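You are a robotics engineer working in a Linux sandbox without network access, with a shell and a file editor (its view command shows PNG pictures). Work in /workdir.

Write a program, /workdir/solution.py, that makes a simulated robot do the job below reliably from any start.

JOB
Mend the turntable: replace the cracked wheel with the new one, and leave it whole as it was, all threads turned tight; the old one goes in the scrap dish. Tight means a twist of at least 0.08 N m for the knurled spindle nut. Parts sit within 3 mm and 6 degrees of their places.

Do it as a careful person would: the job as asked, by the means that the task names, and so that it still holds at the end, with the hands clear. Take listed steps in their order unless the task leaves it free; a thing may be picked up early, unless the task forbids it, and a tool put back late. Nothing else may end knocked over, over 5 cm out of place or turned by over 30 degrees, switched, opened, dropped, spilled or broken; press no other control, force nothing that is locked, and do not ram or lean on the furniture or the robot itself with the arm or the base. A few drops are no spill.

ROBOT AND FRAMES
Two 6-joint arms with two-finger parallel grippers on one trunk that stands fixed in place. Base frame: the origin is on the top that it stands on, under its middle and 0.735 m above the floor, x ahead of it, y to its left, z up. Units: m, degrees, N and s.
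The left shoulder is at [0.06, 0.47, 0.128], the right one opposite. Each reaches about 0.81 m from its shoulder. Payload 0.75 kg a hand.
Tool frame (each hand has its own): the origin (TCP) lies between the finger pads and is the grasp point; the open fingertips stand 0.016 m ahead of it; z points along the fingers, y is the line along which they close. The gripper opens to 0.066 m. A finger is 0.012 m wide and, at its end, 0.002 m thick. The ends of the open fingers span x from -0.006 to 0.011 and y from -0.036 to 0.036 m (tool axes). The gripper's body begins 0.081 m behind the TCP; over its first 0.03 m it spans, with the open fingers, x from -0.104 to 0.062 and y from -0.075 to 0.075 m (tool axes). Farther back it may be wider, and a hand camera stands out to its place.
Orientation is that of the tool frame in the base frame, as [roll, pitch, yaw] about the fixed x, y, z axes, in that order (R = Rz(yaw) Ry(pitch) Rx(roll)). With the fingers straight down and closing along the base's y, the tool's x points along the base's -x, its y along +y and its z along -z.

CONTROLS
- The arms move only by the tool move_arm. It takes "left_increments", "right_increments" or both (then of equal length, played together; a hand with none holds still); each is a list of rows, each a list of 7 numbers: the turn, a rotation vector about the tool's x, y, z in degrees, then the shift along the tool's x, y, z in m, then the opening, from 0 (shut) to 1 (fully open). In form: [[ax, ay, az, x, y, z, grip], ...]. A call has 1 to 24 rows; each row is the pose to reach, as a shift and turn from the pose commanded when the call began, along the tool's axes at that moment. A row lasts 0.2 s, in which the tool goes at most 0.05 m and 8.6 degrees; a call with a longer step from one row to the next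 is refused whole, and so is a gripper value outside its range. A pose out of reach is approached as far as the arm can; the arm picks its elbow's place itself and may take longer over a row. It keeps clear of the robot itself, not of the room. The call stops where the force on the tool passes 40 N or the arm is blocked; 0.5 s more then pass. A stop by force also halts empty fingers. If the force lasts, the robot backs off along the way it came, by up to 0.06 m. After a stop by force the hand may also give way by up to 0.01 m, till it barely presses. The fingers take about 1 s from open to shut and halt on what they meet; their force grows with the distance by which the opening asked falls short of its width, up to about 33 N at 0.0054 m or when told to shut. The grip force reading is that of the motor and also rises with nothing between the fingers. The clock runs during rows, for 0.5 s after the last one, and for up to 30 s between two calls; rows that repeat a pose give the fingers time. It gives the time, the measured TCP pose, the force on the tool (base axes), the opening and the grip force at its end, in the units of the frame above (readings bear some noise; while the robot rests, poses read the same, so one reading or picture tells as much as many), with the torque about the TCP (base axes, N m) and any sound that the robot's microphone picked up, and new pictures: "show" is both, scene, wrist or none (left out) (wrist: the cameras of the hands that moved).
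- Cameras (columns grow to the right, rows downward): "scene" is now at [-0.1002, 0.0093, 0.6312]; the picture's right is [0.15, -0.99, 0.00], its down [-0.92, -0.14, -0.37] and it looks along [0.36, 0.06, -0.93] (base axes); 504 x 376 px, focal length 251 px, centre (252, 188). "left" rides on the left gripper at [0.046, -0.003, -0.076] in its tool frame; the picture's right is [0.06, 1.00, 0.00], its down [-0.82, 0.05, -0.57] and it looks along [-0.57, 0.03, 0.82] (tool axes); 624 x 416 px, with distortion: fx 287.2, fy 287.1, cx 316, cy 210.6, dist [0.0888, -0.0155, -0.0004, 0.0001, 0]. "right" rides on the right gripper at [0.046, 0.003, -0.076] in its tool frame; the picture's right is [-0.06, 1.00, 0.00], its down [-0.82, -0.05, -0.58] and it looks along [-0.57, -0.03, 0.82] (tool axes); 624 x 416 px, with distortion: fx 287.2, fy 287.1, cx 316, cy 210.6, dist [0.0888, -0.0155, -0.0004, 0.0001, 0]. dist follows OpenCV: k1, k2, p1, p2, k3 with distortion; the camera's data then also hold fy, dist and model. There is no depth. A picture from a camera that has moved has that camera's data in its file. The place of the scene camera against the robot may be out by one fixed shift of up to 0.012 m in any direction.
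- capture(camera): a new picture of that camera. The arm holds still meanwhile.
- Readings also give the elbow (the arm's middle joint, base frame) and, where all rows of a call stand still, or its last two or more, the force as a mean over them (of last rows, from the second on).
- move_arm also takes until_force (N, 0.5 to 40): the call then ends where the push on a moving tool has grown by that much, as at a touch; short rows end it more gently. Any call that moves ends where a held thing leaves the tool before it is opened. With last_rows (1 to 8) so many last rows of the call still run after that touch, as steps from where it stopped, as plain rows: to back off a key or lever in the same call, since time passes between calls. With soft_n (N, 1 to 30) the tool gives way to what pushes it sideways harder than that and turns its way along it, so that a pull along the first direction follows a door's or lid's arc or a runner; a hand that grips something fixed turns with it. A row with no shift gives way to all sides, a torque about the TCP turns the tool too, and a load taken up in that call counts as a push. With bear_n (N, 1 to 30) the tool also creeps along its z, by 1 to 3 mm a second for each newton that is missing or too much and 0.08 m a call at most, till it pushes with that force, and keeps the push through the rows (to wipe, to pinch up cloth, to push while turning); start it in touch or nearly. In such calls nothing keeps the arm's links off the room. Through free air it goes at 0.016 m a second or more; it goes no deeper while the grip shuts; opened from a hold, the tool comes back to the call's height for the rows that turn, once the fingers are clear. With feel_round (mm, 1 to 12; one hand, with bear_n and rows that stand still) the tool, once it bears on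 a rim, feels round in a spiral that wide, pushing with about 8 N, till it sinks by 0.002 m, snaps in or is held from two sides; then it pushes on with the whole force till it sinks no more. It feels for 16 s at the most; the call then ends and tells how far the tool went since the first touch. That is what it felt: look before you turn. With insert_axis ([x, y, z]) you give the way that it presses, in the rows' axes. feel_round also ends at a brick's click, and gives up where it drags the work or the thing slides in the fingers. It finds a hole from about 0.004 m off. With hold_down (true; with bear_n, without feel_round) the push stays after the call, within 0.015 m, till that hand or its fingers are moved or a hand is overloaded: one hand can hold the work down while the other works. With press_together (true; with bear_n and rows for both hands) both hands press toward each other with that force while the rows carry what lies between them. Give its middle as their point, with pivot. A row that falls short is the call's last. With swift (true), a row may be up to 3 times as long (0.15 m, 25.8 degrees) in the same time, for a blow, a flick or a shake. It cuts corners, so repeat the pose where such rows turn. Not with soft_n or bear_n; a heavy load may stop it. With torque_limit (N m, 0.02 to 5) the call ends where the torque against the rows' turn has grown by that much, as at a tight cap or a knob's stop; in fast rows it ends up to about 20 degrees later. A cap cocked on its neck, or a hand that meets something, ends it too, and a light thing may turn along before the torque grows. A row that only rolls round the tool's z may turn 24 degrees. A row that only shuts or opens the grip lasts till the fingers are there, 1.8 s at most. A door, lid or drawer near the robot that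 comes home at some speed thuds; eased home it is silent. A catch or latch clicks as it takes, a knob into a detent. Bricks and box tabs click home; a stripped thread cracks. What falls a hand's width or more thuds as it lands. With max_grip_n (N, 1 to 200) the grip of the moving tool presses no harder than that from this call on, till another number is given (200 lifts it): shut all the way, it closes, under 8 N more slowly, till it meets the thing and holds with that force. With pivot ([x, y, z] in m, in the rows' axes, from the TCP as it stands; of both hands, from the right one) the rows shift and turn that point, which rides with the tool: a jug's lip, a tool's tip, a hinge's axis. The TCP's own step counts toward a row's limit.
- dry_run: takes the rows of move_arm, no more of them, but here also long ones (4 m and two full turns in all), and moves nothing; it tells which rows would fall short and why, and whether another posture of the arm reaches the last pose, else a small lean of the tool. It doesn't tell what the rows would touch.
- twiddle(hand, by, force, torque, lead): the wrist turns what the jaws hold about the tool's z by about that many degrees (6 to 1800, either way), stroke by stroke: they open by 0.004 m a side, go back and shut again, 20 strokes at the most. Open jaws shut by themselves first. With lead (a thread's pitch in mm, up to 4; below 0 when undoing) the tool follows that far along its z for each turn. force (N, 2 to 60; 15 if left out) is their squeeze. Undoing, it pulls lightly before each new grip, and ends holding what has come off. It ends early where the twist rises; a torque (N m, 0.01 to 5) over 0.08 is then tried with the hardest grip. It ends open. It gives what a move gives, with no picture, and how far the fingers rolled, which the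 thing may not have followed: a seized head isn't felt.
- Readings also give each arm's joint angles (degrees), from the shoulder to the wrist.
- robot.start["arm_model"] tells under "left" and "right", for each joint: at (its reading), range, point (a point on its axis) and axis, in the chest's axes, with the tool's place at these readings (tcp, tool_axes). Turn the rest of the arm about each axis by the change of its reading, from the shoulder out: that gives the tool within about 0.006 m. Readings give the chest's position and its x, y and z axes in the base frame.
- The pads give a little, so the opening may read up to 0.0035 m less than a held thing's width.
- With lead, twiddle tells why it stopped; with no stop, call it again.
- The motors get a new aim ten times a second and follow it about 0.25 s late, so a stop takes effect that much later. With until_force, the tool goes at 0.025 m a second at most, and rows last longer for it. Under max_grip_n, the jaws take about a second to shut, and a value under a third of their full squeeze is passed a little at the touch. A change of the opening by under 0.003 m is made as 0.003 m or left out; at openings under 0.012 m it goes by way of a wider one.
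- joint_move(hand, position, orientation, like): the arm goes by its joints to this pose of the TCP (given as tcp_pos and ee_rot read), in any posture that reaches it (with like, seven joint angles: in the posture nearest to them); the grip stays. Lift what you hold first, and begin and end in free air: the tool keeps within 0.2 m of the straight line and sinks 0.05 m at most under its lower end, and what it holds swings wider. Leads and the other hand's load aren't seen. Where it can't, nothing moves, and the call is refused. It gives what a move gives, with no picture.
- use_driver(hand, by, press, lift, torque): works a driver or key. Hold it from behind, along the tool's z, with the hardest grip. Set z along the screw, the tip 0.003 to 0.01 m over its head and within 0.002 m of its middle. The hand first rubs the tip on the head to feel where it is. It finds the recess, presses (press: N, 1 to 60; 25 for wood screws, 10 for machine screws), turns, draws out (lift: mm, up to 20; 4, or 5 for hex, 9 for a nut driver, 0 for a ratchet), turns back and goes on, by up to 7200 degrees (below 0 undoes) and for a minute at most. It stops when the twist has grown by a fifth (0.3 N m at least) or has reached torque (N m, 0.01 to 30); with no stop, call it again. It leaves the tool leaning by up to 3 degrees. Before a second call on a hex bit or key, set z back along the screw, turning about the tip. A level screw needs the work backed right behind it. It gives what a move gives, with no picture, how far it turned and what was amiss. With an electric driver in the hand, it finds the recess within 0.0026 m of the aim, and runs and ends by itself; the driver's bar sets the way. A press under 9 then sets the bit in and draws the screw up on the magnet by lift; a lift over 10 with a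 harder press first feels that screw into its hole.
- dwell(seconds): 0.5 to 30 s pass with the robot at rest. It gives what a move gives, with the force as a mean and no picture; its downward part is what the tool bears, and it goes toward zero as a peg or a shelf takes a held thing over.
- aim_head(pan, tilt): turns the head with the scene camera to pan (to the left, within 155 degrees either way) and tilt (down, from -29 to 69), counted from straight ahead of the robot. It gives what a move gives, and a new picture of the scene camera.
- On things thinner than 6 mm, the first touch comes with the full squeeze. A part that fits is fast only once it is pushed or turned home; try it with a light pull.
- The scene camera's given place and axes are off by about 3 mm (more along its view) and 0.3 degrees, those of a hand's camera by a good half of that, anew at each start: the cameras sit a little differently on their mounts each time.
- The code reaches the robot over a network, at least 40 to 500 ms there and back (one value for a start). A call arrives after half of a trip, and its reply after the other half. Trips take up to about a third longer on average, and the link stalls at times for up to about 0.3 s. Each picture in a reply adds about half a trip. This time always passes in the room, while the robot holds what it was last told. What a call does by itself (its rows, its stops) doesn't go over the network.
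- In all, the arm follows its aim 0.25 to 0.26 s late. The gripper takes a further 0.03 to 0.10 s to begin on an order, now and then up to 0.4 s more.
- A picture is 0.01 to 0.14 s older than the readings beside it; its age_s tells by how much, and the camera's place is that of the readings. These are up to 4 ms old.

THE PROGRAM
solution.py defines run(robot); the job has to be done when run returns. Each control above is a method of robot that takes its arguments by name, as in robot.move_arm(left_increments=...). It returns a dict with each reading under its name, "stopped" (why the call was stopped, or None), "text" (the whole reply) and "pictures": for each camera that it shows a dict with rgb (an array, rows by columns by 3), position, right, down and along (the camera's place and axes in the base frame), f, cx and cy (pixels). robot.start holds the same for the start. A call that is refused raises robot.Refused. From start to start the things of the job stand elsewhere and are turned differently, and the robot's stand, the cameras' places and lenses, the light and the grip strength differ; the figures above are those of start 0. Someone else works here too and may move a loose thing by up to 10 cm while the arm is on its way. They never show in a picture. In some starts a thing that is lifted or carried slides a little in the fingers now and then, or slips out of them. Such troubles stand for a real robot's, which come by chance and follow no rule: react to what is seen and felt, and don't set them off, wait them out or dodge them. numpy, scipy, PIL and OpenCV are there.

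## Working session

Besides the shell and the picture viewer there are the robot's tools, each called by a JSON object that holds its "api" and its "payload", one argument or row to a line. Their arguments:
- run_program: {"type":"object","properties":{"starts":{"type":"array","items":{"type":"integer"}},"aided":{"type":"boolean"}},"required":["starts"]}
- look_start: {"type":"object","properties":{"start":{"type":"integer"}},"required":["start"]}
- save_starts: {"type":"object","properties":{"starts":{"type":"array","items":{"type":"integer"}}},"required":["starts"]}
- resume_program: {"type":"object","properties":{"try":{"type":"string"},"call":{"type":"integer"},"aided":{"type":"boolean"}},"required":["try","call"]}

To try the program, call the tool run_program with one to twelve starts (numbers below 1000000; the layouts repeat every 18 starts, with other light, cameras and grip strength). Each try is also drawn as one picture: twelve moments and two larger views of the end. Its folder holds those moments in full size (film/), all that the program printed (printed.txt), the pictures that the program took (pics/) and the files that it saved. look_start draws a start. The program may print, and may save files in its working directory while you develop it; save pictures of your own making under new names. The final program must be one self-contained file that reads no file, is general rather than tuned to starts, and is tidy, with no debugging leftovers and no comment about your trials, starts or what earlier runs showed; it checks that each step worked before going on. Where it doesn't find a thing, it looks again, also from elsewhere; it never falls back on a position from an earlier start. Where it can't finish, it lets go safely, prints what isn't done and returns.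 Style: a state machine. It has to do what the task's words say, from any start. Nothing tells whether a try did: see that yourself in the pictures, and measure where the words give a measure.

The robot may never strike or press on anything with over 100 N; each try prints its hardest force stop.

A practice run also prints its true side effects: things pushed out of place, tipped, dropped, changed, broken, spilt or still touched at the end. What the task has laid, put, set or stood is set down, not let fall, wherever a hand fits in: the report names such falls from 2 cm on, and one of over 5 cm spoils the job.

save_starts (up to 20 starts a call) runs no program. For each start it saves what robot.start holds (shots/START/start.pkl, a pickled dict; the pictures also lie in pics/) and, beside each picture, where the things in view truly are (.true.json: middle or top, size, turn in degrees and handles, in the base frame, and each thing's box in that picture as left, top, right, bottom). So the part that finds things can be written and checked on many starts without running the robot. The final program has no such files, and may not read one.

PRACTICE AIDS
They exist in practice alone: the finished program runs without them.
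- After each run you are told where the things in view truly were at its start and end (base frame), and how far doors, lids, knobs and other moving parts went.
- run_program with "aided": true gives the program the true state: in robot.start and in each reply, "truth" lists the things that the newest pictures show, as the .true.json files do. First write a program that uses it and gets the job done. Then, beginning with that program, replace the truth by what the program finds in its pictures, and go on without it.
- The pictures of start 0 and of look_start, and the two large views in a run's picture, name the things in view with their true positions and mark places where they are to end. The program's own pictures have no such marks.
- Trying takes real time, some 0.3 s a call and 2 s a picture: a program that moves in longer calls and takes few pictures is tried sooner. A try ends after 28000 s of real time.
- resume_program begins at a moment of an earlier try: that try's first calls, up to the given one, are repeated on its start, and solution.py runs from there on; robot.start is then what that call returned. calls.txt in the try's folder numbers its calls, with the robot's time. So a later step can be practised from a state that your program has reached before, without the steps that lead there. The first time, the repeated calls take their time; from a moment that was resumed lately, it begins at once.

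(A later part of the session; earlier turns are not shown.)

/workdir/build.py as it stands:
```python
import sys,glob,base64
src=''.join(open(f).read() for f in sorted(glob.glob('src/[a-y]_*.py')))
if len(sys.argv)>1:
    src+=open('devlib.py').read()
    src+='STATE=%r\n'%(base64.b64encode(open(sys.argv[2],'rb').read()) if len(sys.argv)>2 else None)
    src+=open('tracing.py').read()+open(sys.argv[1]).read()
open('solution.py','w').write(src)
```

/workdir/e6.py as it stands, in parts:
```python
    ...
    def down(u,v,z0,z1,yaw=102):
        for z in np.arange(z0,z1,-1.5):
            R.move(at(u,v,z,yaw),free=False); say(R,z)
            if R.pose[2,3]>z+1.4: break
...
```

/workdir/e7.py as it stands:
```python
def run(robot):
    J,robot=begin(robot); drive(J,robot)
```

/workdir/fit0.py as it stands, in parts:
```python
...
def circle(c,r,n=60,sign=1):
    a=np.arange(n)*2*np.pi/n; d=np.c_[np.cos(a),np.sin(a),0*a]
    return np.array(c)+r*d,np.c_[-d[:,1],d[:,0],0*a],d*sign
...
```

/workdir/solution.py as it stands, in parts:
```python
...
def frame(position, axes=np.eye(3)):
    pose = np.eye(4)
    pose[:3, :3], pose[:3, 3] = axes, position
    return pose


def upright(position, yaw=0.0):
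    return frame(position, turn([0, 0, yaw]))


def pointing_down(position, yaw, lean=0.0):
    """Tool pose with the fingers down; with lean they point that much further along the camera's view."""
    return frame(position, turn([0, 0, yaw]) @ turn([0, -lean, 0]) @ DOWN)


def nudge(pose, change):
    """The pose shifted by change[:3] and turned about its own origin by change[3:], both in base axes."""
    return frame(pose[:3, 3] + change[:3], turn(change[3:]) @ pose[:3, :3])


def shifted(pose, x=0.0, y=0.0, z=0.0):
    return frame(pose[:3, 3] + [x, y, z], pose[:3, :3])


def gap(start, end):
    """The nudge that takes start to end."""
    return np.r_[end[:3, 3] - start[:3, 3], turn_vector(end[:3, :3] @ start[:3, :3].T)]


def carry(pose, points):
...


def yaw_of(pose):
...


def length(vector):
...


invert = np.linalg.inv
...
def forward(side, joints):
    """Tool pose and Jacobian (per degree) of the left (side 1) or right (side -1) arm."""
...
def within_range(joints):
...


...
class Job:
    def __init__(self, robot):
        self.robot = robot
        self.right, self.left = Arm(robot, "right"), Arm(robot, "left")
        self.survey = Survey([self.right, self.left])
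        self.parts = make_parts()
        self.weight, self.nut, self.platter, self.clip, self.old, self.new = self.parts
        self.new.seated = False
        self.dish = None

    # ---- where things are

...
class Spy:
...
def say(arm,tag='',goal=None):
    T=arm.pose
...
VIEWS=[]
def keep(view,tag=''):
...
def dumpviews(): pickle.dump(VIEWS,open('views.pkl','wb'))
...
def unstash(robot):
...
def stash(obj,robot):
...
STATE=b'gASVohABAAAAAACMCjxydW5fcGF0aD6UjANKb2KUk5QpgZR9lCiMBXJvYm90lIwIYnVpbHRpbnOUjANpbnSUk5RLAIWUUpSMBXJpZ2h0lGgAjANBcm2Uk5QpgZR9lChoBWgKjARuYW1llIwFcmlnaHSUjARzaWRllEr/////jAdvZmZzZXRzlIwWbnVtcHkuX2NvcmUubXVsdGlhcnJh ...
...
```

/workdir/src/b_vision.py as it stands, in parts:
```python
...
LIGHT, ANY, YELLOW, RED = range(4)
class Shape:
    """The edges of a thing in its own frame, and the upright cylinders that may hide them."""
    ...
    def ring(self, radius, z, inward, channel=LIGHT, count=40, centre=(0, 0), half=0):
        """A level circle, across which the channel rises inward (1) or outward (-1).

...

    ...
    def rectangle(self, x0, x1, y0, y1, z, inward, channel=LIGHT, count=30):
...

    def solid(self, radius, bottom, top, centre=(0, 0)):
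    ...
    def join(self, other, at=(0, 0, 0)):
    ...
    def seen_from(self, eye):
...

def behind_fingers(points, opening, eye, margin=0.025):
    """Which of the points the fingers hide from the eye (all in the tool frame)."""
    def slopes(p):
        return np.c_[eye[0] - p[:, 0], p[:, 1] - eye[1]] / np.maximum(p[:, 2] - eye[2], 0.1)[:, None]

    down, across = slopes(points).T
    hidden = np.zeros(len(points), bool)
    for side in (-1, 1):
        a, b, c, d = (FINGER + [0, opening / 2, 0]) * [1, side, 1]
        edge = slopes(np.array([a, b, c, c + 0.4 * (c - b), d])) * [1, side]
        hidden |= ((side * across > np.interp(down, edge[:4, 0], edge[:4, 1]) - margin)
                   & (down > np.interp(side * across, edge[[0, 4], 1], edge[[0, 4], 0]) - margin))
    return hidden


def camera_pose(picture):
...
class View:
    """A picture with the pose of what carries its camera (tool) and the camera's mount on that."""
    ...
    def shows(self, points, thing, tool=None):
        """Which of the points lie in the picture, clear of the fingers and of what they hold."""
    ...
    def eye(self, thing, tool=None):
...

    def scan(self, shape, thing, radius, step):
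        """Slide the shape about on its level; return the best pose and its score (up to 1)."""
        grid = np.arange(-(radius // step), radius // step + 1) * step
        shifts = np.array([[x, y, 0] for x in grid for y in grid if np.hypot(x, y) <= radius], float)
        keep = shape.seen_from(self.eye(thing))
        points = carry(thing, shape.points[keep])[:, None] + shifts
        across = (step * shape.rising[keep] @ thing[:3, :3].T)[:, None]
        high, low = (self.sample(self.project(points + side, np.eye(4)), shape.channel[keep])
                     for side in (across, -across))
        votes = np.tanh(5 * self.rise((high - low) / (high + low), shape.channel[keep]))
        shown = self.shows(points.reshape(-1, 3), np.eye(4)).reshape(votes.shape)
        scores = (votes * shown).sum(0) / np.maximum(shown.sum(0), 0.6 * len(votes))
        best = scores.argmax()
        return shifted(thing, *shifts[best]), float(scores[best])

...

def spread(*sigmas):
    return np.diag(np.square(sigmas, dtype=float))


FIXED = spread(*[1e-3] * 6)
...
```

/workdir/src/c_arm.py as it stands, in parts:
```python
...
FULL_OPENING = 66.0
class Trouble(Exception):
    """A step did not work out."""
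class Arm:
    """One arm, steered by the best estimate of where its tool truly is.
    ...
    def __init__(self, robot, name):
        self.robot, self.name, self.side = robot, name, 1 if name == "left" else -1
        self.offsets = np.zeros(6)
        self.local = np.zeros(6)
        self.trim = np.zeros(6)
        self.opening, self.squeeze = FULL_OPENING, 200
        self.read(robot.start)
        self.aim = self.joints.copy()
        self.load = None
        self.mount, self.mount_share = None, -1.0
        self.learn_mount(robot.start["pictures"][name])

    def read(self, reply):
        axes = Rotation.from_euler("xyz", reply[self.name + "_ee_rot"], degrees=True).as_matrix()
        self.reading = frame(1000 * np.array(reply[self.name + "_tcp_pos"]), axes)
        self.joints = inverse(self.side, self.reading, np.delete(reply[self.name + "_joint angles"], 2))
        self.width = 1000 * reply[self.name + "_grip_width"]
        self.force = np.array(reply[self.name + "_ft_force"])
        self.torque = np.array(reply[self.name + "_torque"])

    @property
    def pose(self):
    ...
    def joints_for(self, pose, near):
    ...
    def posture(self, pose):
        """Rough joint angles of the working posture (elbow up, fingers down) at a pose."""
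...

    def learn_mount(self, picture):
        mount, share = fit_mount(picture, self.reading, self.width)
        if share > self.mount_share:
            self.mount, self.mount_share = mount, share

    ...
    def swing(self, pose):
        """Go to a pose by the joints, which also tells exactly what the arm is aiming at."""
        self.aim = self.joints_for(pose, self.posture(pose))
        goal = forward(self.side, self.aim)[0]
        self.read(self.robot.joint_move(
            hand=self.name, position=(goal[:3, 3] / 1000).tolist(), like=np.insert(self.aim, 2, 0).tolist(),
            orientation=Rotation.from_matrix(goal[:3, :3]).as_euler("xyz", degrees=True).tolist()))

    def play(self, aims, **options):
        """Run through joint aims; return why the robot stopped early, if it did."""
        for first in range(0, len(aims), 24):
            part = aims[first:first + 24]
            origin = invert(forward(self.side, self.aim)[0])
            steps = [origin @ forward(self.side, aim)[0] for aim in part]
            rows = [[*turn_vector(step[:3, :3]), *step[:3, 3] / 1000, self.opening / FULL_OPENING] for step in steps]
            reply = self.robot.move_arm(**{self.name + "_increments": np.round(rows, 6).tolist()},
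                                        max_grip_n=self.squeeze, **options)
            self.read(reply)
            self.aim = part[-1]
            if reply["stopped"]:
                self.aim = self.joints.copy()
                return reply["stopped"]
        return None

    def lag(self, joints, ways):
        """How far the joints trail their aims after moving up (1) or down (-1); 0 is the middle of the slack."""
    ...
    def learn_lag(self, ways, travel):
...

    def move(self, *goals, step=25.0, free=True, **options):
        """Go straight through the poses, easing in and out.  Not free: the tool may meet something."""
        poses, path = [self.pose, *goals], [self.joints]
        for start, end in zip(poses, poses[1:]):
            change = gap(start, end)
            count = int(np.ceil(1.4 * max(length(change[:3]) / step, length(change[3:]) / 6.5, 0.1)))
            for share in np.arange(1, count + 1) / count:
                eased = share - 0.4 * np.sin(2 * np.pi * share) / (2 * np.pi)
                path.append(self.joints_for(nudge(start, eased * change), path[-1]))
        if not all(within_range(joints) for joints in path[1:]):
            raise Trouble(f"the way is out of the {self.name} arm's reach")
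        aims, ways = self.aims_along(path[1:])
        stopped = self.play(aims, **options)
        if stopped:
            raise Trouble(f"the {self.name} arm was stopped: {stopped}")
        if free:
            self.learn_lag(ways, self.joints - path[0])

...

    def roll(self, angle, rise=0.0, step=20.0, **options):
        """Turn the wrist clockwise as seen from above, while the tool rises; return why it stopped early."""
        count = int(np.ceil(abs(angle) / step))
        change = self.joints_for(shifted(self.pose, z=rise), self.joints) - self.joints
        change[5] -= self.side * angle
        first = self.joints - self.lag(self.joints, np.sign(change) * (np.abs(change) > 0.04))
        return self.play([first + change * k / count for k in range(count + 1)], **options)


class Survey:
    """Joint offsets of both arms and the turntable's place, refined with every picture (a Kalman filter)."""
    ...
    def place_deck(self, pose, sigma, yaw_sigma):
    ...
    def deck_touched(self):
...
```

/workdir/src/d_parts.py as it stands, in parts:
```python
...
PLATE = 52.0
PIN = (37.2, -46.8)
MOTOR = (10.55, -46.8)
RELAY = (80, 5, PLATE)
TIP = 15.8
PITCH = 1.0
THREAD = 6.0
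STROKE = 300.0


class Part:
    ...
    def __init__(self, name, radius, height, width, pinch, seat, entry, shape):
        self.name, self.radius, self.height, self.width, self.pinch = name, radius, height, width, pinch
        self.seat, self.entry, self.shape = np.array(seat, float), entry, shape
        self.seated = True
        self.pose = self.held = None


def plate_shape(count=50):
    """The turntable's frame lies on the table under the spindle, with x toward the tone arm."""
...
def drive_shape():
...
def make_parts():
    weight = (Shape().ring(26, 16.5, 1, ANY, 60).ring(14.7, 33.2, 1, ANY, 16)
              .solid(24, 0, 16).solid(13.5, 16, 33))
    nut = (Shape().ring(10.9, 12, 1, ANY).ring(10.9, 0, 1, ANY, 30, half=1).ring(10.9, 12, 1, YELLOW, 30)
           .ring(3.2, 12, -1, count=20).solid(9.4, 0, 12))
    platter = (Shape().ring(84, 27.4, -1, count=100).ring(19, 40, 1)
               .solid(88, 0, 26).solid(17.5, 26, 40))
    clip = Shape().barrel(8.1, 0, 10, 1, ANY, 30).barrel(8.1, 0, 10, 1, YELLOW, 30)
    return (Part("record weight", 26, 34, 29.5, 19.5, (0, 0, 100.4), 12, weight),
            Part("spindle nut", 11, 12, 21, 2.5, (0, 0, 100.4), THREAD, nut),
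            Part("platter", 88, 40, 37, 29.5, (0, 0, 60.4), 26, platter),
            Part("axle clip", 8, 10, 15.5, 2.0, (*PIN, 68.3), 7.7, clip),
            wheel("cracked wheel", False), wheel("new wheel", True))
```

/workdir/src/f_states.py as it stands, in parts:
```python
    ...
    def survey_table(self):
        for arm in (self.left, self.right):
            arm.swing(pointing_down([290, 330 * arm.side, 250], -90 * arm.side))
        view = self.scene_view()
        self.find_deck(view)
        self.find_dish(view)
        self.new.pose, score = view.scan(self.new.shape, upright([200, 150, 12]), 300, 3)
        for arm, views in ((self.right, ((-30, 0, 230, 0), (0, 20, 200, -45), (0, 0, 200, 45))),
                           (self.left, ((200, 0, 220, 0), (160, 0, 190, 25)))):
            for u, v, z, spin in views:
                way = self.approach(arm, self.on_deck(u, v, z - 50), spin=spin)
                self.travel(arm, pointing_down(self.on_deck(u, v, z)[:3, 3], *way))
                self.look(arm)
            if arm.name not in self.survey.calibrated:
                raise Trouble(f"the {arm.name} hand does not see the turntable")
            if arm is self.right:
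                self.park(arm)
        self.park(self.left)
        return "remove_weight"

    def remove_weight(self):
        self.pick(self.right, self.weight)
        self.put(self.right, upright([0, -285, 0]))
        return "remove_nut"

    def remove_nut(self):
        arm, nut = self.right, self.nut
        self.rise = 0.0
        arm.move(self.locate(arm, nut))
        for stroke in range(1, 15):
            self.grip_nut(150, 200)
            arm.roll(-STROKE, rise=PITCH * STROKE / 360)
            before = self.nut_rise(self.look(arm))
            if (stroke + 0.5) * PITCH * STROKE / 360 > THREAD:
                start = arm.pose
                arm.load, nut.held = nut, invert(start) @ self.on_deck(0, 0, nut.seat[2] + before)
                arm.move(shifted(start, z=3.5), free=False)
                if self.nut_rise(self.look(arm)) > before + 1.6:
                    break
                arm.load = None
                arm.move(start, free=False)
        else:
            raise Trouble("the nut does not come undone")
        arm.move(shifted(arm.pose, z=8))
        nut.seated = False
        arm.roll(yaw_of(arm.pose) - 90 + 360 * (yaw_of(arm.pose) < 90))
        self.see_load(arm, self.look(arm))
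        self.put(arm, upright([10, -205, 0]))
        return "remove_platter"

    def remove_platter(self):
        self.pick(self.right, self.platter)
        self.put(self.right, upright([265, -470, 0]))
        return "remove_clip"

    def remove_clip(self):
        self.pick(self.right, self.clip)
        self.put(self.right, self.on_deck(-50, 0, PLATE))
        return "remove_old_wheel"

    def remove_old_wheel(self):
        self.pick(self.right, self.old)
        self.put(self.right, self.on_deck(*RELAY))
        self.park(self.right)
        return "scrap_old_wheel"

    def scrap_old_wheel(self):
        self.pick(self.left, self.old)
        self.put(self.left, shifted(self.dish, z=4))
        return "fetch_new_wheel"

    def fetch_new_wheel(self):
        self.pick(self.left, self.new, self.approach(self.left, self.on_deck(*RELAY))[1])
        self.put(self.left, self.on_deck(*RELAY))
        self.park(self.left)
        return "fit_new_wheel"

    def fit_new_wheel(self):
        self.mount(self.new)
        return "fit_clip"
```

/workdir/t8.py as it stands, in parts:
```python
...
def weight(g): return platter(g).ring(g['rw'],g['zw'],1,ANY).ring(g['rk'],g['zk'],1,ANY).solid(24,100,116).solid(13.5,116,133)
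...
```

View /workdir/v/a.png

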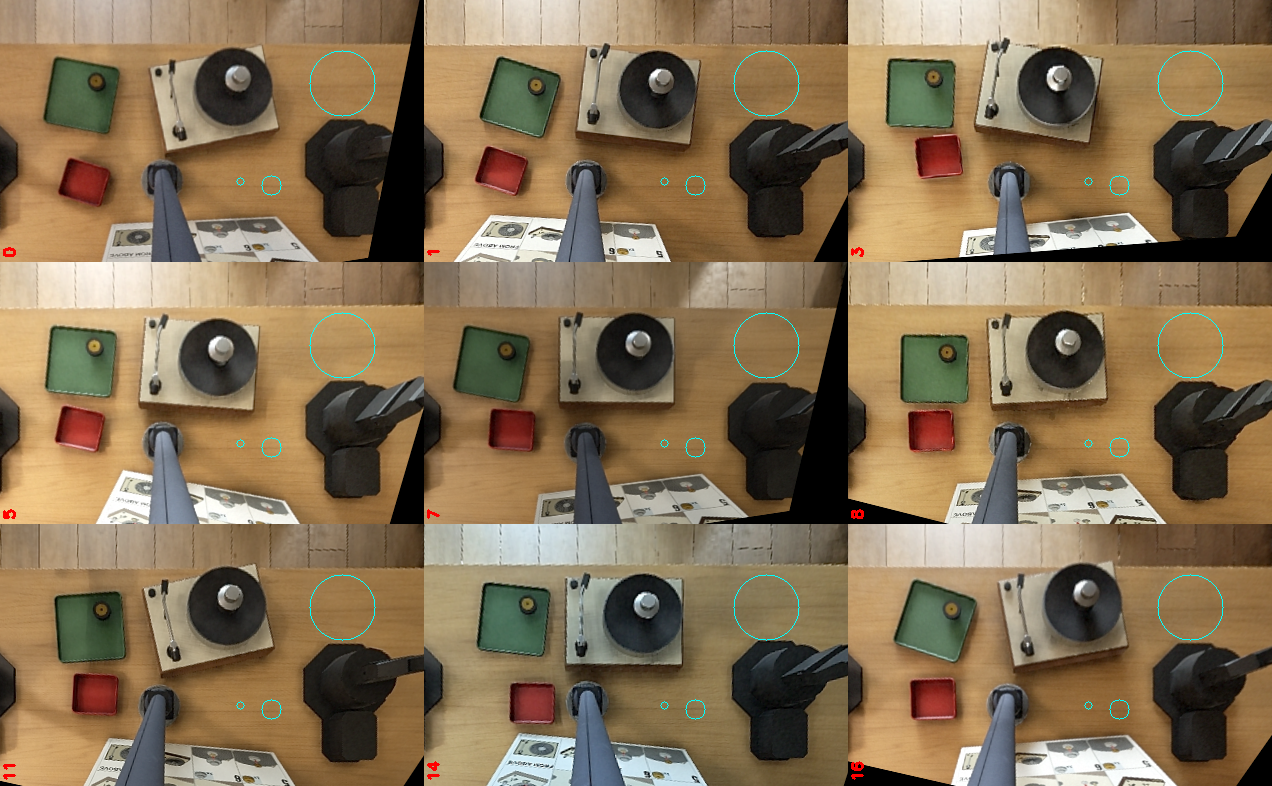

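```bash
cd /workdir && cp -r src src_old1 && python3 - <<'E'
p='src/b_vision.py'; s=open(p).read()
old=s[s.index("    def scan(self"):s.index("        keep = shape.seen_from(self.eye(thing))")]
new='''    def scan(self, shape, thing, shifts):
        """Try the shape at each of the shifts; return the best pose and its score (up to 1)."""
'''
s=s.replace(old,new)
s=s.replace('''    def scan(self, shape, thing, shifts):''','''    def scan(self, shape, thing, shifts, step):''')
s=s.replace('''def spread(*sigmas):''','''def disc(radius, step):
    """Level shifts on a grid that fills a circle."""
    grid = np.arange(-(radius // step), radius // step + 1) * step
    return np.array([[x, y, 0] for x in grid for y in grid if np.hypot(x, y) <= radius], float)


def spread(*sigmas):''')
s=s.replace('''    def scan(self, shape, thing, shifts, step):
        """Try the shape at each of the shifts; return the best pose and its score (up to 1)."""
''','''    def scan(self, shape, thing, radius, step, shifts=None):
        """Slide the shape about, on its level or by the given shifts; return the best pose and its score (up to 1)."""
        shifts = disc(radius, step) if shifts is None else shifts
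''')
open(p,'w').write(s)

p='src/c_arm.py'; s=open(p).read()
s=s.replace('''        self.torque = np.array(reply[self.name + "_torque"])
''','''        self.torque = np.array(reply[self.name + "_torque"])
        self.snapped = self.snapped or "snap" in reply.get("text", "")
''')
s=s.replace('''        self.opening, self.squeeze = FULL_OPENING, 200
''','''        self.opening = FULL_OPENING
        self.snapped = False
''')
s=s.replace('''            reply = self.robot.move_arm(**{self.name + "_increments": np.round(rows, 6).tolist()},
                                        max_grip_n=self.squeeze, **options)''','''            reply = self.robot.move_arm(**{self.name + "_increments": np.round(rows, 6).tolist()}, **options)''')
s=s.replace('''                self.aim = self.joints.copy()
                return reply["stopped"]''','''                self.aim, self.trim = self.joints.copy(), np.zeros(6)
                return reply["stopped"]''')
s=s.replace('''        self.aim = self.joints_for(pose, self.posture(pose))
        goal = forward(self.side, self.aim)[0]
        self.read(self.robot.joint_move(
            hand=self.name, position=(goal[:3, 3] / 1000).tolist(), like=np.insert(self.aim, 2, 0).tolist(),
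            orientation=Rotation.from_matrix(goal[:3, :3]).as_euler("xyz", degrees=True).tolist()))
''','''        aim = self.joints_for(pose, self.posture(pose))
        goal = forward(self.side, aim)[0]
        self.read(self.robot.joint_move(
            hand=self.name, position=(goal[:3, 3] / 1000).tolist(), like=np.insert(aim, 2, 0).tolist(),
            orientation=Rotation.from_matrix(goal[:3, :3]).as_euler("xyz", degrees=True).tolist()))
        self.aim, self.trim = aim, np.zeros(6)
''')
s=s.replace('''    def learn_mount(self''','''    def reaches(self, pose):
        joints = self.joints_for(pose, self.posture(pose))
        miss = gap(forward(self.side, joints + self.offsets)[0], pose)
        return within_range(joints) and joints[2] > 36 and length(miss) < 8

    def learn_mount(self''')
old=s[s.index("        stopped = self.play(aims, **options)"):s.index("    def roll(self")]
new='''        stopped = self.play(aims)
        if stopped:
            raise Trouble(f"the {self.name} arm was stopped: {stopped}")
        if free:
            if length(gap(self.pose, goals[-1])[:3]) > 15:
                raise Trouble(f"the {self.name} arm fell short")
            self.learn_lag(ways, self.joints - path[0])

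    def settle(self, goal, within, height=1.0):
        """Go to the pose and correct until the readings agree with it."""
        far = 0
        for _ in range(10):
            miss = gap(self.pose, goal)
            if length(miss[:2]) < within and abs(miss[2]) < height and length(miss[3:]) < 0.8:
                return
            far = far + 1 if length(miss[:3]) > 3.5 else 0
            if far > 3:
                raise Trouble(f"something is in the way of the {self.name} hand")
            self.move(goal)

    def grip(self, opening):
        """Set the fingers while the joints rest in the middle of their slack."""
        self.opening = min(opening, FULL_OPENING)
        self.play([self.joints - self.lag(self.joints, 0)])

'''
s=s.replace(old,new)
s=s.replace("def move(self, *goals, step=25.0, free=True, **options):","def move(self, *goals, step=25.0, free=True):")
open(p,'w').write(s)

p='src/d_parts.py'; s=open(p).read()
s=s.replace("RELAY = (80, 5, PLATE)","RELAY = (76, 7, PLATE)\nHUB = 100.4\nMAT = 27.4")
s=s.replace("STROKE = 300.0","STROKE = 300.0\nTWIST = 0.12")
s=s.replace("(0, 0, 100.4)","(0, 0, HUB)").replace("ring(84, 27.4,","ring(84, MAT,")
s=s.replace("        self.seated = True\n","        self.seated, self.lost = True, False\n")
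open(p,'w').write(s)
E
cat > src/e_job.py <<'E'

# ---------------------------------------------------------------- finding

RESTING = spread(6, 6, 0.8, 0.2, 0.2, 0.01)


class Bench:
    """Where things are, and the looking that keeps this up to date."""

    def __init__(self, robot):
        self.robot = robot
        self.right, self.left = Arm(robot, "right"), Arm(robot, "left")
        self.survey = Survey([self.right, self.left])
        self.parts = make_parts()
        self.weight, self.nut, self.platter, self.clip, self.old, self.new = self.parts
        self.new.seated = False
        self.dish = None

    def on_deck(self, u, v, z):
        return self.survey.deck @ frame([u, v, z])

    def place_of(self, part):
        return self.on_deck(*part.seat) if part.seated else part.pose

    def lying(self, but):
        """The parts that lie about at known places, but for one."""
        return [part for part in self.parts
                if not (part is but or part.seated or part.lost or part in (self.right.load, self.left.load))]

    def deck_shape(self):
        shape = plate_shape()
        if self.platter.seated:
            shape.join(self.platter.shape, self.platter.seat)
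            if self.weight.seated:
                return shape.join(self.weight.shape, self.weight.seat)
            return shape.solid(11, HUB, HUB + 18) if self.nut.seated else shape
        shape.join(drive_shape())
        for part in (self.clip, self.old, self.new):
            if part.seated:
                shape.solid(part.radius, part.seat[2], part.seat[2] + part.height, PIN)
        return shape

    def resting_places(self, part, points):
        """The points (x, y) at each height where the part could be resting there."""
        u, v, _ = carry(invert(self.survey.deck), points).T
        on_plinth = (np.abs(u - 35) < 138) & (np.abs(v) < 103)
        level = np.where(on_plinth, PLATE, 0.0)
        if self.platter.seated or self.platter in self.lying(part):
            platter = self.place_of(self.platter)[:3, 3]
            level[np.linalg.norm(points[:, :2] - platter[:2], axis=1) < 86] = platter[2] + MAT
        places = np.c_[points[:, :2], level]
        spares = places[(level == 0) & (points[:, 1] > 40)]
        return np.vstack([places, spares + [0, 0, 4], spares + [0, 0, 12]])

    def obstacles(self, part):
        """What stands about the part, as rows of x, y, radius and top."""
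        fixed = [(u, v, 8, PLATE) for u in range(-97, 170, 12) for v in (-97, 97)]
        fixed += [(u, v, 8, PLATE) for u in (-97, 167) for v in range(-97, 100, 12)]
        fixed += [(135, v, 6, 108) for v in range(-40, 100, 8)] + [(118, -65, 14, 100), (135, 62, 14, 108)]
        fixed += [(0, 0, 88, 88), (0, 0, 19, 118)] if self.platter.seated else [(0, 0, 13, 106), (*PIN, 8, 79)]
        rows = [(*self.on_deck(u, v, 0)[:2, 3], radius, top) for u, v, radius, top in fixed]
        rows += [(*other.pose[:2, 3], other.radius, other.pose[2, 3] + other.height) for other in self.lying(part)]
        return np.array(rows + [(0, 0, 50, 40), (0, 0, 25, 600), (60, 470, 85, 200), (60, -470, 85, 200)])

    def scene_view(self):
        picture = self.robot.capture(camera="scene")["pictures"]["scene"]
        return View(picture, camera_pose(picture))

    def find_deck(self, view):
        record = Shape().ring(85, 87, -1, count=30).ring(26, 117, 1, count=10)
        centre = view.scan(record, upright([200, -50, 0]), 360, 6)[0][:3, 3]
        outline = plate_shape(12).solid(88, 60, 87)
        turned = max((view.scan(outline, upright(centre, yaw), 4, 4) for yaw in range(0, 360, 3)), key=lambda s: s[1])
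        deck = upright(centre, yaw_of(turned[0]))
        prior = block_diag(spread(0.1, 0.1, 7, 0.3, 0.3, 0.3), spread(10, 10, 0.01, 0.01, 0.01, 4))
        change, _, share = view.fit(self.deck_shape(), deck, prior, (5, 3, 2))
        if share < 0.5:
            raise Trouble("the turntable is not in view")
        self.survey.place_deck(upright(deck[:3, 3] + change[6:9], yaw_of(deck) + change[11]), 6, 1)

    def find_dish(self, view, guess, radius):
        """The pose of the red dish's floor, if it is within the radius of the guess."""
        outline = Shape().rectangle(-55, 55, -50, 50, 14, 1, RED, 10)
        rough, _ = view.scan(Shape().ring(54, 10, 1, RED, 24), guess, radius, 12)
        dish, score = max((view.scan(outline, upright(rough[:3, 3], yaw), 20, 4) for yaw in range(0, 180, 6)),
                          key=lambda s: s[1])
        self.seen = (score, 0, 0)
        return dish if score > 0.6 else None

    def look(self, arm):
        """A picture of the hand's camera; over the turntable it also tells where the hand truly is."""
        view = arm.view()
        u, v, z = (invert(self.survey.deck) @ view.tool)[:3, 3]
        if arm.load is self.platter or not (-110 < u < 240 and abs(v) < 120 and z > PLATE):
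            return view
        shape = self.deck_shape()
        if not self.survey.fit(arm, view, shape) and view.shows(shape.points, self.survey.deck).mean() > 0.35:
            for radius, step in ((20, 3), (120, 5)):
                found, _ = view.scan(shape, self.survey.deck, radius, step)
                if self.survey.fit(arm, view, shape, moved=gap(self.survey.deck, found)):
                    break
        return view

    def match(self, view, part, guess, radius, seated=False):
        """The best pose of the upright part within the radius of the guess, and how good it is (1 or more passes)."""
        step = max(1.5, part.radius / 20, length(view.eye(guess)) / 130)
        shifts = disc(radius, step)
        if not seated:
            shifts = self.resting_places(part, shifts + guess[:3, 3]) - guess[:3, 3]
        found, score = view.scan(part.shape, guess, radius, step, shifts)
        prior = RESTING + spread(0, 0, 3 * (found[1, 3] > 40 and found[2, 3] < 20), 0, 0, 0)
        change, _, share = view.fit(part.shape, found, block_diag(FIXED, prior), (6, 3, 2))
        self.seen = (score, share, change[6:])
        return nudge(found, change[6:]), min(score / 0.45, share / 0.55)

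    def spot(self, view, part, guess, radius, seated=False):
        found, quality = self.match(view, part, guess, radius, seated)
        return found if quality >= 1 else None

    def sightings(self, view, part, centre):
        """Places about the centre that look like the part, the likeliest first."""
        found = [self.match(view, part, upright(centre + shift), 36) for shift in disc(160, 50)]
        taken = [other.pose for other in self.lying(part)]
        for place, quality in sorted(found, key=lambda sighting: -sighting[1])[:6]:
            if quality > 0.8 and all(length((place - other)[:2, 3]) > 20 for other in taken):
                taken.append(place)
                yield place

    def see_load(self, arm, view):
        """Measure how the load lies in the fingers, where it may have slid or turned."""
        part = arm.load
        bare = View(view.picture, np.eye(4), arm.mount, arm.width)

        def fit(tilt, x, z):
            prior = block_diag(FIXED, spread(3, 0.7, 3, min(tilt, 1), tilt, 0.01))
            change, _, share = bare.fit(part.shape, part.held, prior, (5, 3, 2), [0] * 6 + [x, 0, z, 0, 0, 0])
            return share - 0.01 * length(change[6:]), change[6:]

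        share, change = max((fit(4, x, z) for x in (0, -2, 2) for z in (0, 4, 8)), key=lambda found: found[0])
        if length(change[3:]) < 2.5:
            share, change = fit(0.2, change[0], change[2])
        self.seen = (0, share, change)
        if share < 0.35:
            raise Trouble(f"the {part.name} does not sit well in the fingers")
        part.held = nudge(part.held, change)

    def nut_rise(self, view):
        """How far the nut stands above the hub."""
        prior = block_diag(FIXED, spread(0.3, 0.3, 3, 0.2, 0.2, 0.01))
        change, _, share = view.fit(self.nut.shape, self.on_deck(*self.nut.seat), prior, (6, 3, 2))
        self.seen = (0, share, change[6:])
        if share < 0.4:
            raise Trouble("the nut is not seen on the spindle")
        self.nut.seat[2] += change[8]
        return self.nut.seat[2] - HUB
E
cat > src/f_handling.py <<'E'


# ---------------------------------------------------------------- handling

class Worker(Bench):
    """Going about, taking parts and setting them down."""

    def travel(self, arm, goal):
        """Up, across and down to the goal, round the head's pole and no higher than the things on the way call for."""
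        start, hang, radius = arm.pose, TIP, 60
        if length((goal - start)[:2, 3]) < 12:
            return arm.move(goal)
        if arm.load:
            hang, radius = max(TIP, arm.load.held[2, 3]), max(60, arm.load.radius + 15)
        way = np.linspace(start[:3, 3], goal[:3, 3], 31)
        crosses = (np.abs(carry(invert(self.on_deck(35, 0, 0)), way)[:, :2]) < [140 + radius, 105 + radius]).all(1)
        top = (134 if self.weight.seated else 118 if self.nut.seated else 108) if crosses.any() else 40
        level = top + 12 + hang
        first, last = (shifted(pose, z=max(level - pose[2, 3], 0)) for pose in (start, goal))
        corners = [first] if first[2, 3] > start[2, 3] + 2 else []
        room = np.linalg.norm(way[:, :2], axis=1)
        if room.min() < min(140, room[0] - 10, room[-1] - 10):
            nearest = room.argmin()
            passing = nudge(first, gap(first, last) * nearest / 30)
            corners.append(shifted(passing, *way[nearest, :2] * (150 / max(room[nearest], 1) - 1)))
        corners += [last] if last[2, 3] > goal[2, 3] + 2 else []
        arm.move(*corners, goal, step=15 if arm.load else 25)

    def park(self, arm):
        self.travel(arm, pointing_down([290, 330 * arm.side, 190], -90 * arm.side))

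    def facing(self, arm):
        """The yaw at which the hand looks along the turntable, away from its own shoulder."""
        return (yaw_of(self.survey.deck) + 90 * arm.side) % 180 - 90 - 90 * arm.side

    def lean_for(self, arm, place, yaw, least=0):
        """How far the hand has to lean to work at a place; None if it does not reach."""
        above = [*place[:2, 3], max(place[2, 3] + 50, 145)]
        return next((lean for lean in range(least, 45, 5) if arm.reaches(pointing_down(above, yaw, lean))), None)

    def grasp(self, part, place, yaw, lean=0):
        """The tool's pose that pinches the part standing at a place."""
        ahead = 0.5 if part is self.nut else 2.5
        pinch = place[:3, 3] + [0, 0, part.pinch + 5 * np.sin(np.radians(lean))]
        return pointing_down(pinch, yaw, lean) @ frame([-ahead, 0, -TIP])

    def clear_grasp(self, arm, part, place, least=0):
        """A grasp of the part at a place that keeps the hand clear of what stands there."""
        if part.seated:
            return self.grasp(part, place, self.facing(arm))
        about, grasps = self.obstacles(part), []
        for spin in (0, 20, -20, 40, -40, 60, -60, 90, -90):
            lean = self.lean_for(arm, place, self.facing(arm) + spin, least)
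            if lean is not None:
                pose = self.grasp(part, place, self.facing(arm) + spin, lean)
                points = carry(pose, hand_outline(min(part.width + ROOM, FULL_OPENING)))[:, None]
                beside = np.linalg.norm(points[..., :2] - about[:, :2], axis=2) - about[:, 2]
                grasps.append((min(np.maximum(beside, points[..., 2] - about[:, 3]).min(), 2) - abs(spin) / 60, pose))
        if not grasps:
            raise Trouble(f"the {part.name} is out of the {arm.name} arm's reach")
        return max(grasps, key=lambda grasp: grasp[0])[1]

    def holding_at(self, arm, place, yaw):
        """The tool's pose that brings its load upright to a place."""
        held = invert(arm.load.held)
        return upright(place[:3, 3], yaw - yaw_of(held)) @ held

    def lookouts(self, arm, centre):
        """Poses from which the hand's camera sees the place and its surroundings, from several sides."""
        for spin in (0, 50, -50, 100, -100):
            for lean in (-20, -5, 10):
                pose = pointing_down([0, 0, 0], self.facing(arm) + spin, lean)
                camera = pose @ arm.mount
                sight = camera[:3, 2] - 0.15 * camera[:3, 1]
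                pose[:3, 3] = centre + sight * (260 - centre[2]) / sight[2] - camera[:3, 3]
                x, y = pose[:2, 3]
                if x > -30 and np.hypot(x, y) > 140 and np.hypot(x - 60, y - 470 * arm.side) > 170 and arm.reaches(pose):
                    yield pose
                    break

    def likely_places(self, arm, part):
        """Where the part was last, then whatever looks like it round there."""
        last = self.place_of(part)
        if not part.lost:
            yield last
        for lookout in self.lookouts(arm, last[:3, 3]):
            self.travel(arm, lookout)
            view = self.look(arm)
            part.seated = self.on_its_pin(view, part)
            if part.seated:
                yield self.place_of(part)
            part.seated, part.lost, part.pose = False, True, last
            yield from self.sightings(view, part, last[:3, 3])

    def on_its_pin(self, view, part):
        covered = self.platter.seated and part in (self.clip, self.old, self.new)
        return not covered and self.spot(view, part, self.on_deck(*part.seat), 4, seated=True) is not None

    def locate(self, arm, part, lean=0):
        """Hover over the part with open fingers; return the pose that grasps it."""
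        for place in self.likely_places(arm, part):
            for _ in range(4):
                hover = shifted(self.clear_grasp(arm, part, place, lean), z=part.height - part.pinch + 14)
                self.travel(arm, hover)
                view = self.look(arm)
                guess = self.place_of(part) if part.seated else place
                found = self.spot(view, part, guess, 6 if part.seated else 30, part.seated)
                if found is None:
                    break
                part.pose, part.lost = found, False
                if length((found - place)[:2, 3]) < 6:
                    return shifted(hover, *(found - place)[:3, 3] - [0, 0, part.height - part.pinch + 14])
                place = found
        raise Trouble(f"the {part.name} is not to be found")

    def close_on(self, arm, part, place):
        arm.grip(0)
        if abs(arm.width - part.width) > 3:
            raise Trouble(f"the fingers closed to {arm.width:.0f} mm on the {part.name}")
        arm.load, part.held = part, invert(arm.pose) @ place
        part.held[1, 3] = 0

    def pick(self, arm, part, lean=0):
        if arm.load is part:
            return
        goal = self.locate(arm, part, lean)
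        arm.grip(part.width + ROOM)
        arm.move(goal, step=12)
        arm.settle(goal, within=0.9)
        self.close_on(arm, part, part.pose)
        self.lift(arm, part)

    def lift(self, arm, part):
        """Draw the gripped part straight up, off its pin if it is on one."""
        start = arm.pose
        if part.seated:
            self.survey.deck_touched()
        for pull in np.arange(4, 17, 1.5):
            arm.move(shifted(start, z=pull), free=False)
            self.pulled(part, pull, arm.pose[2, 3] - start[2, 3], arm)
            if arm.pose[2, 3] > start[2, 3] + max(1.5, pull - 3.5):
                break
        else:
            raise Trouble(f"the {part.name} does not come off")
        arm.move(shifted(start, z=(part.entry if part.seated else 4) + 8), step=8)
        part.seated = False
        self.see_load(arm, self.look(arm))

    def pulled(self, *_):
        pass

    def lower(self, arm, goal):
        """Lower the tool in small steps until its load rests on something; return how far above the goal."""
        free = arm.force[2]
        for depth in np.arange(0, 9, 1.5):
            arm.move(shifted(goal, z=-depth), free=False)
            if arm.pose[2, 3] > goal[2, 3] - depth + 1.3 or arm.force[2] > free + 12:
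                break
        return arm.pose[2, 3] - goal[2, 3]

    def let_go(self, arm):
        part, arm.load = arm.load, None
        part.pose = upright((arm.pose @ part.held)[:3, 3])
        arm.grip(part.width + 10)
        arm.move(shifted(arm.pose, z=part.height - part.pinch + 14))
        arm.grip(FULL_OPENING)

    def put(self, arm, place):
        """Set the load down on a level surface and see that it stands there."""
        part, yaw = arm.load, self.facing(arm)
        self.travel(arm, shifted(self.holding_at(arm, place, yaw), z=14))
        self.see_load(arm, self.look(arm))
        goal = self.holding_at(arm, place, yaw)
        arm.move(shifted(goal, z=3), step=8)
        self.lower(arm, goal)
        self.let_go(arm)
        found = self.spot(self.look(arm), part, place, 15)
        if found is None:
            raise Trouble(f"the {part.name} is not where it was set down")
        part.pose = found

    def slide_on(self, arm, depth, yaw):
        """Bring the load over its pin and start it on by that depth; return the tool's pose with the part home."""
        part = arm.load
        for attempt in range(10):
            if attempt % 2 == 0:
                self.see_load(arm, self.look(arm))
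            side = 0.45 * np.sqrt(max(attempt - 1, 0)) * np.array([np.cos(2.4 * attempt), np.sin(2.4 * attempt)])
            home = shifted(self.holding_at(arm, self.on_deck(*part.seat), yaw), *side)
            arm.settle(shifted(home, z=part.entry + 4), within=0.6, height=2)
            self.survey.deck_touched()
            arm.move(shifted(home, z=part.entry - depth), step=2.5, free=False)
            self.tried = gap(home, arm.pose)[:3]
            if arm.pose[2, 3] < home[2, 3] + part.entry - depth + 2:
                return shifted(home, *(arm.pose - home)[:2, 3])
            arm.move(shifted(home, z=part.entry + 5))
        raise Trouble(f"the {part.name} does not go on")

    def bring_over_seat(self, part):
        arm = self.right
        self.pick(arm, part)
        self.travel(arm, shifted(self.holding_at(arm, self.on_deck(*part.seat), self.facing(arm)), z=part.entry + 8))

    def check_seated(self, part):
        view = self.look(self.right)
        seat = self.on_deck(*part.seat)
        found = self.spot(view, part, seat, 4, seated=True)
        if found is None or length((found - seat)[:3, 3]) > 2.5:
            part.seated = False
            raise Trouble(f"the {part.name} is not home")

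    def mount(self, part):
        """Put a part that slides freely on its pin."""
        arm = self.right
        self.bring_over_seat(part)
        home = self.slide_on(arm, 5, self.facing(arm))
        arm.move(shifted(home, z=2), step=4, free=False)
        if self.lower(arm, home) > 3:
            raise Trouble(f"the {part.name} does not go down")
        self.let_go(arm)
        part.seated = True
        self.check_seated(part)

    def grip_nut(self, wrist):
        """Swing the open fingers back to a wrist angle and take the nut on the wrist's axis."""
        arm = self.right
        arm.grip(self.nut.width + 12)
        arm.roll(wrist - arm.joints[5])
        arm.settle(self.grasp(self.nut, self.on_deck(*self.nut.seat), yaw_of(arm.pose)), within=0.7, height=1.2)
        arm.grip(0)
        if abs(arm.width - self.nut.width) > 3:
            raise Trouble("the fingers missed the nut")
        self.survey.deck_touched()

    def nut_is_free(self):
        """Try the gripped nut with a light pull; if it comes along, it becomes the load."""
        arm, nut = self.right, self.nut
        before = self.nut_rise(self.look(arm))
        start = arm.pose
        nut.held = invert(start) @ self.on_deck(*nut.seat)
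        arm.move(shifted(start, z=3.5), free=False)
        if self.nut_rise(self.look(arm)) < before + 1.6:
            arm.move(start, free=False)
            return False
        arm.load, nut.seated, nut.seat[2] = nut, False, HUB
        arm.move(shifted(arm.pose, z=8))
        return True

    def recover(self):
        """After a trouble: note what has slipped out, let go of what is still fixed, and draw the hands up."""
        reply = self.robot.dwell(seconds=1)
        for arm in (self.right, self.left):
            arm.read(reply)
            part = arm.load
            if part and (part.seated or abs(arm.width - part.width) > 4):
                part.pose, part.lost, arm.load = upright([*arm.pose[:2, 3], 20]), not part.seated, None
            if not arm.load:
                arm.grip(arm.width + 12)
            if arm.pose[2, 3] < 150:
                arm.move(shifted(arm.pose, z=min(170 - arm.pose[2, 3], 45)), step=8, free=False)
            if not arm.load:
                arm.grip(FULL_OPENING)
E
cat > src/g_states.py <<'E'


# ---------------------------------------------------------------- the job

class Job(Worker):
    """The states.  Each returns the name of the next one and may be entered again after a trouble."""

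    def spare_place(self, part):
        if part in (self.old, self.new, self.clip):
            return self.on_deck(*((-50, 0, PLATE) if part is self.clip else RELAY))
        return upright([-5, -195, 0] if part is self.nut else [0, -280, 0] if part is self.weight else [265, -470, 0])

    def take_off(self, part):
        self.pick(self.right, part)
        self.put(self.right, self.spare_place(part))

    def survey_table(self):
        for arm in (self.left, self.right):
            arm.swing(pointing_down([290, 330 * arm.side, 250], -90 * arm.side))
        view = self.scene_view()
        self.find_deck(view)
        self.dish = self.find_dish(view, upright([150, 100, 4]), 400)
        self.new.pose, score = view.scan(self.new.shape, upright([200, 150, 12]), 300, 3)
        if self.dish is None or score < 0.5:
            raise Trouble("the scrap dish or the new wheel is not in view")
        return "calibrate_hands"

    def calibrate_hands(self):
        for arm, views in ((self.left, ((200, 0, 220, 0), (160, 0, 190, 25))),
                           (self.right, ((-30, 0, 230, 0), (0, 20, 200, -45), (0, 0, 200, 45)))):
            for u, v, z, spin in views:
                yaw = self.facing(arm) + spin
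                lean = self.lean_for(arm, self.on_deck(u, v, z - 50), yaw)
                if lean is not None:
                    self.travel(arm, pointing_down(self.on_deck(u, v, z)[:3, 3], yaw, lean))
                    self.look(arm)
            if arm is self.left:
                self.park(arm)
            if arm.name not in self.survey.calibrated:
                raise Trouble(f"the {arm.name} hand does not see the turntable")
        return "remove_weight"

    def remove_weight(self):
        self.take_off(self.weight)
        return "undo_nut"

    def undo_nut(self):
        arm, nut = self.right, self.nut
        if nut.seated:
            arm.move(self.locate(arm, nut), step=12)
        for _ in range(14):
            if not nut.seated:
                return "remove_nut"
            self.grip_nut(STROKE / 2)
            arm.roll(-STROKE, rise=PITCH * STROKE / 360)
            self.undone += STROKE / 360 * PITCH
            nut.seat[2] += STROKE / 360 * PITCH
            if self.undone > THREAD - 0.5:
                self.nut_is_free()
            else:
                self.nut_rise(self.look(arm))
        raise Trouble("the nut does not come undone")

    def remove_nut(self):
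        arm = self.right
        if arm.load:
            arm.roll(arm.posture(pointing_down(arm.pose[:3, 3], self.facing(arm)))[5] - arm.joints[5])
        self.take_off(self.nut)
        return "remove_platter"

    def remove_platter(self):
        self.take_off(self.platter)
        return "remove_clip"

    def remove_clip(self):
        self.take_off(self.clip)
        return "remove_old_wheel"

    def remove_old_wheel(self):
        self.take_off(self.old)
        self.park(self.right)
        return "scrap_old_wheel"

    def scrap_old_wheel(self):
        arm = self.left
        self.pick(arm, self.old)
        for height in (50, 110, 170):
            for _ in range(3):
                guess = self.dish
                self.travel(arm, shifted(self.holding_at(arm, guess, self.facing(arm)), z=height))
                self.dish = self.find_dish(self.look(arm), guess, 130)
                if self.dish is None:
                    self.dish = guess
                    break
                if length((self.dish - guess)[:2, 3]) < 25:
                    self.put(arm, self.dish)
                    return "fetch_new_wheel"
        raise Trouble("the scrap dish is not to be found")

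    def fetch_new_wheel(self):
        arm, relay = self.left, self.spare_place(self.new)
        self.pick(arm, self.new, self.lean_for(arm, relay, self.facing(arm)) or 0)
        self.put(arm, relay)
        self.park(arm)
        return "fit_new_wheel"

    def fit_new_wheel(self):
        self.mount(self.new)
        return "fit_clip"

    def fit_clip(self):
        arm, clip = self.right, self.clip
        self.bring_over_seat(clip)
        arm.snapped = False
        home = self.slide_on(arm, 4.5, self.facing(arm))
        for depth in (1.5, 4.5):
            if not arm.snapped:
                arm.move(shifted(home, z=-depth), step=1.5, free=False)
        self.let_go(arm)
        clip.seated = True
        return "press_clip"

    def press_clip(self):
        arm, clip = self.right, self.clip
        if not arm.snapped:
            self.locate(arm, clip)
            top = self.grasp(clip, shifted(self.place_of(clip), z=clip.height - clip.pinch), self.facing(arm))
            arm.grip(6)
            arm.settle(shifted(top, z=7), within=0.9, height=2)
            self.survey.deck_touched()
            for depth in (4, 7, 10, 13):
                if not arm.snapped and arm.force[2] < 33:
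                    arm.move(shifted(top, z=-depth), step=2, free=False)
            arm.move(shifted(top, z=14))
            arm.grip(FULL_OPENING)
        self.check_seated(clip)
        if not arm.snapped:
            raise Trouble("the clip has not snapped home")
        return "fit_platter"

    def fit_platter(self):
        self.mount(self.platter)
        return "start_nut"

    def start_nut(self):
        arm, nut = self.right, self.nut
        self.bring_over_seat(nut)
        for _ in range(4):
            arm.roll(-STROKE / 2 - arm.joints[5])
            self.slide_on(arm, 1.2, yaw_of(arm.pose))
            arm.roll(STROKE, rise=-PITCH * STROKE / 360 - 1)
            arm.load, nut.seated, nut.seat[2] = None, True, HUB + THREAD - PITCH * STROKE / 360
            if not self.nut_is_free():
                return "tighten_nut"
        raise Trouble("the nut does not catch on its thread")

    def tighten_nut(self):
        arm, nut = self.right, self.nut
        if arm.opening:
            arm.move(self.locate(arm, nut), step=12)
        rise, stops = nut.seat[2] - HUB, 0
        for _ in range(20):
            angle = 45 if stops else np.clip((rise - 1) / PITCH * 360 + 100, 100, STROKE)
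            self.grip_nut(-angle / 2)
            stopped = arm.roll(angle, rise=-PITCH * angle / 360, step=angle / 15, torque_limit=TWIST)
            rise = self.nut_rise(self.look(arm))
            stops = stops + 1 if stopped and "torque" in stopped and rise < 1.5 else 0
            if stops == 2:
                arm.load, nut.held = nut, invert(arm.pose) @ self.on_deck(*nut.seat)
                self.let_go(arm)
                return "fit_weight"
        raise Trouble("the nut does not come tight")

    def fit_weight(self):
        self.mount(self.weight)
        return "clear_hands"

    def clear_hands(self):
        self.park(self.right)
        return None
E
rm src/f_states.py
python3 - <<'E'
p='/workdir/src/e_job.py'; s=open(p).read()
s=s.replace("        self.dish = None\n","        self.dish = None\n        self.undone = 0.0\n"); open(p,'w').write(s)
p='/workdir/src/d_parts.py'; s=open(p).read()
s=s.replace("TIP = 15.8\n","TIP = 15.8\nROOM = 18.0\n"); open(p,'w').write(s)
p='/workdir/src/b_vision.py'; s=open(p).read()
s=s.replace('''def behind_fingers(''','''def hand_outline(opening):
    """Points on the outside of the fingers and the gripper's body, in the tool frame."""
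    fingers = [(x, opening / 2 + y, z) for z, y, back, front in ((15, 3, -2, 8), (-2, 10, -9, 12), (-20, 18, -15, 15),
                                                                 (-40, 22, -22, 19)) for x in (back, front)]
    body = [(x, y, -81) for x in (-104, -20, 62) for y in (0, 40, 75)]
    return np.array([(x, side * y, z) for x, y, z in fingers + body for side in (-1, 1)])


def behind_fingers('''); open(p,'w').write(s)
E
cat > tracing.py <<'E'
def wrap(cls,name,after):
    f=getattr(cls,name)
    def g(self,*a,**k):
        try: r=f(self,*a,**k)
        except Trouble as e:
            if name in('see_load','nut_rise'): after(self,None,*a)
            raise
        after(self,r,*a); return r
    setattr(cls,name,g)
def _look(J,v,arm):
    keep(v,J.state); VIEWS[-1]+=(J.survey.deck.copy(),arm.name,J.robot.n,arm.joints.copy(),arm.aim.copy(),arm.load and arm.load.held,arm.load and arm.load.name)
    sh,ch=J.survey.__dict__.pop('last',(None,None))
    print('  #%d v%d %s'%(J.robot.n,len(VIEWS)-1,arm.name[0]),*(['%.2f'%sh,np.round(ch[:6],1),'deck',np.round(J.survey.deck[:2,3],1)] if sh is not None else []),*(['TRIM',arm.trim] if abs(arm.trim).max()>1 else []))
def rel(J,T): return np.round((invert(J.survey.deck)@T)[:3,3],1)
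def _spot(J,r,view,part,*a):
    print('     spot',part.name,'%.2f %.2f'%J.seen[:2],None if r is None else (np.round(r[:3,3],1).tolist(),rel(J,r).tolist()))
def _load(J,r,arm,view): print('     load',arm.load.name,'%.2f'%J.seen[1],np.round(J.seen[2][:5],1),'at',np.round(arm.load.held[:3,3],1))
def _play(A,r,aims):
    if VERBOSE or r: say(A,str(r or '')[:90])
    if VERBOSE==2: print('        j',A.joints,'lag',A.joints-A.aim,'trim',A.trim)
    if A.robot.sound: print('     SOUND #%d'%A.robot.n,A.robot.sound,'Fz %.0f'%A.force[2])
VERBOSE=False
wrap(Bench,'look',_look); wrap(Bench,'spot',_spot); wrap(Bench,'see_load',_load); wrap(Arm,'play',_play)
wrap(Bench,'nut_rise',lambda J,r,v:print('     rise %.2f %.2f'%(J.nut.seat[2]-HUB,J.seen[1])))
wrap(Bench,'find_dish',lambda J,r,*a:print('     dish %.2f'%J.seen[0],None if r is None else (r[:3,3],yaw_of(r))))
wrap(Worker,'lower',lambda J,r,arm,*a:print('     lowered %.1f'%r,arm.force))
wrap(Worker,'slide_on',lambda J,r,arm,*a:print('     on #%d'%J.robot.n,J.tried,arm.force))
wrap(Worker,'close_on',lambda J,r,arm,*a:print('     width %.1f #%d yaw %.0f'%(arm.width,J.robot.n,yaw_of(arm.pose)),'lean %.0f'%np.degrees(np.arccos(-arm.pose[2,2]))))
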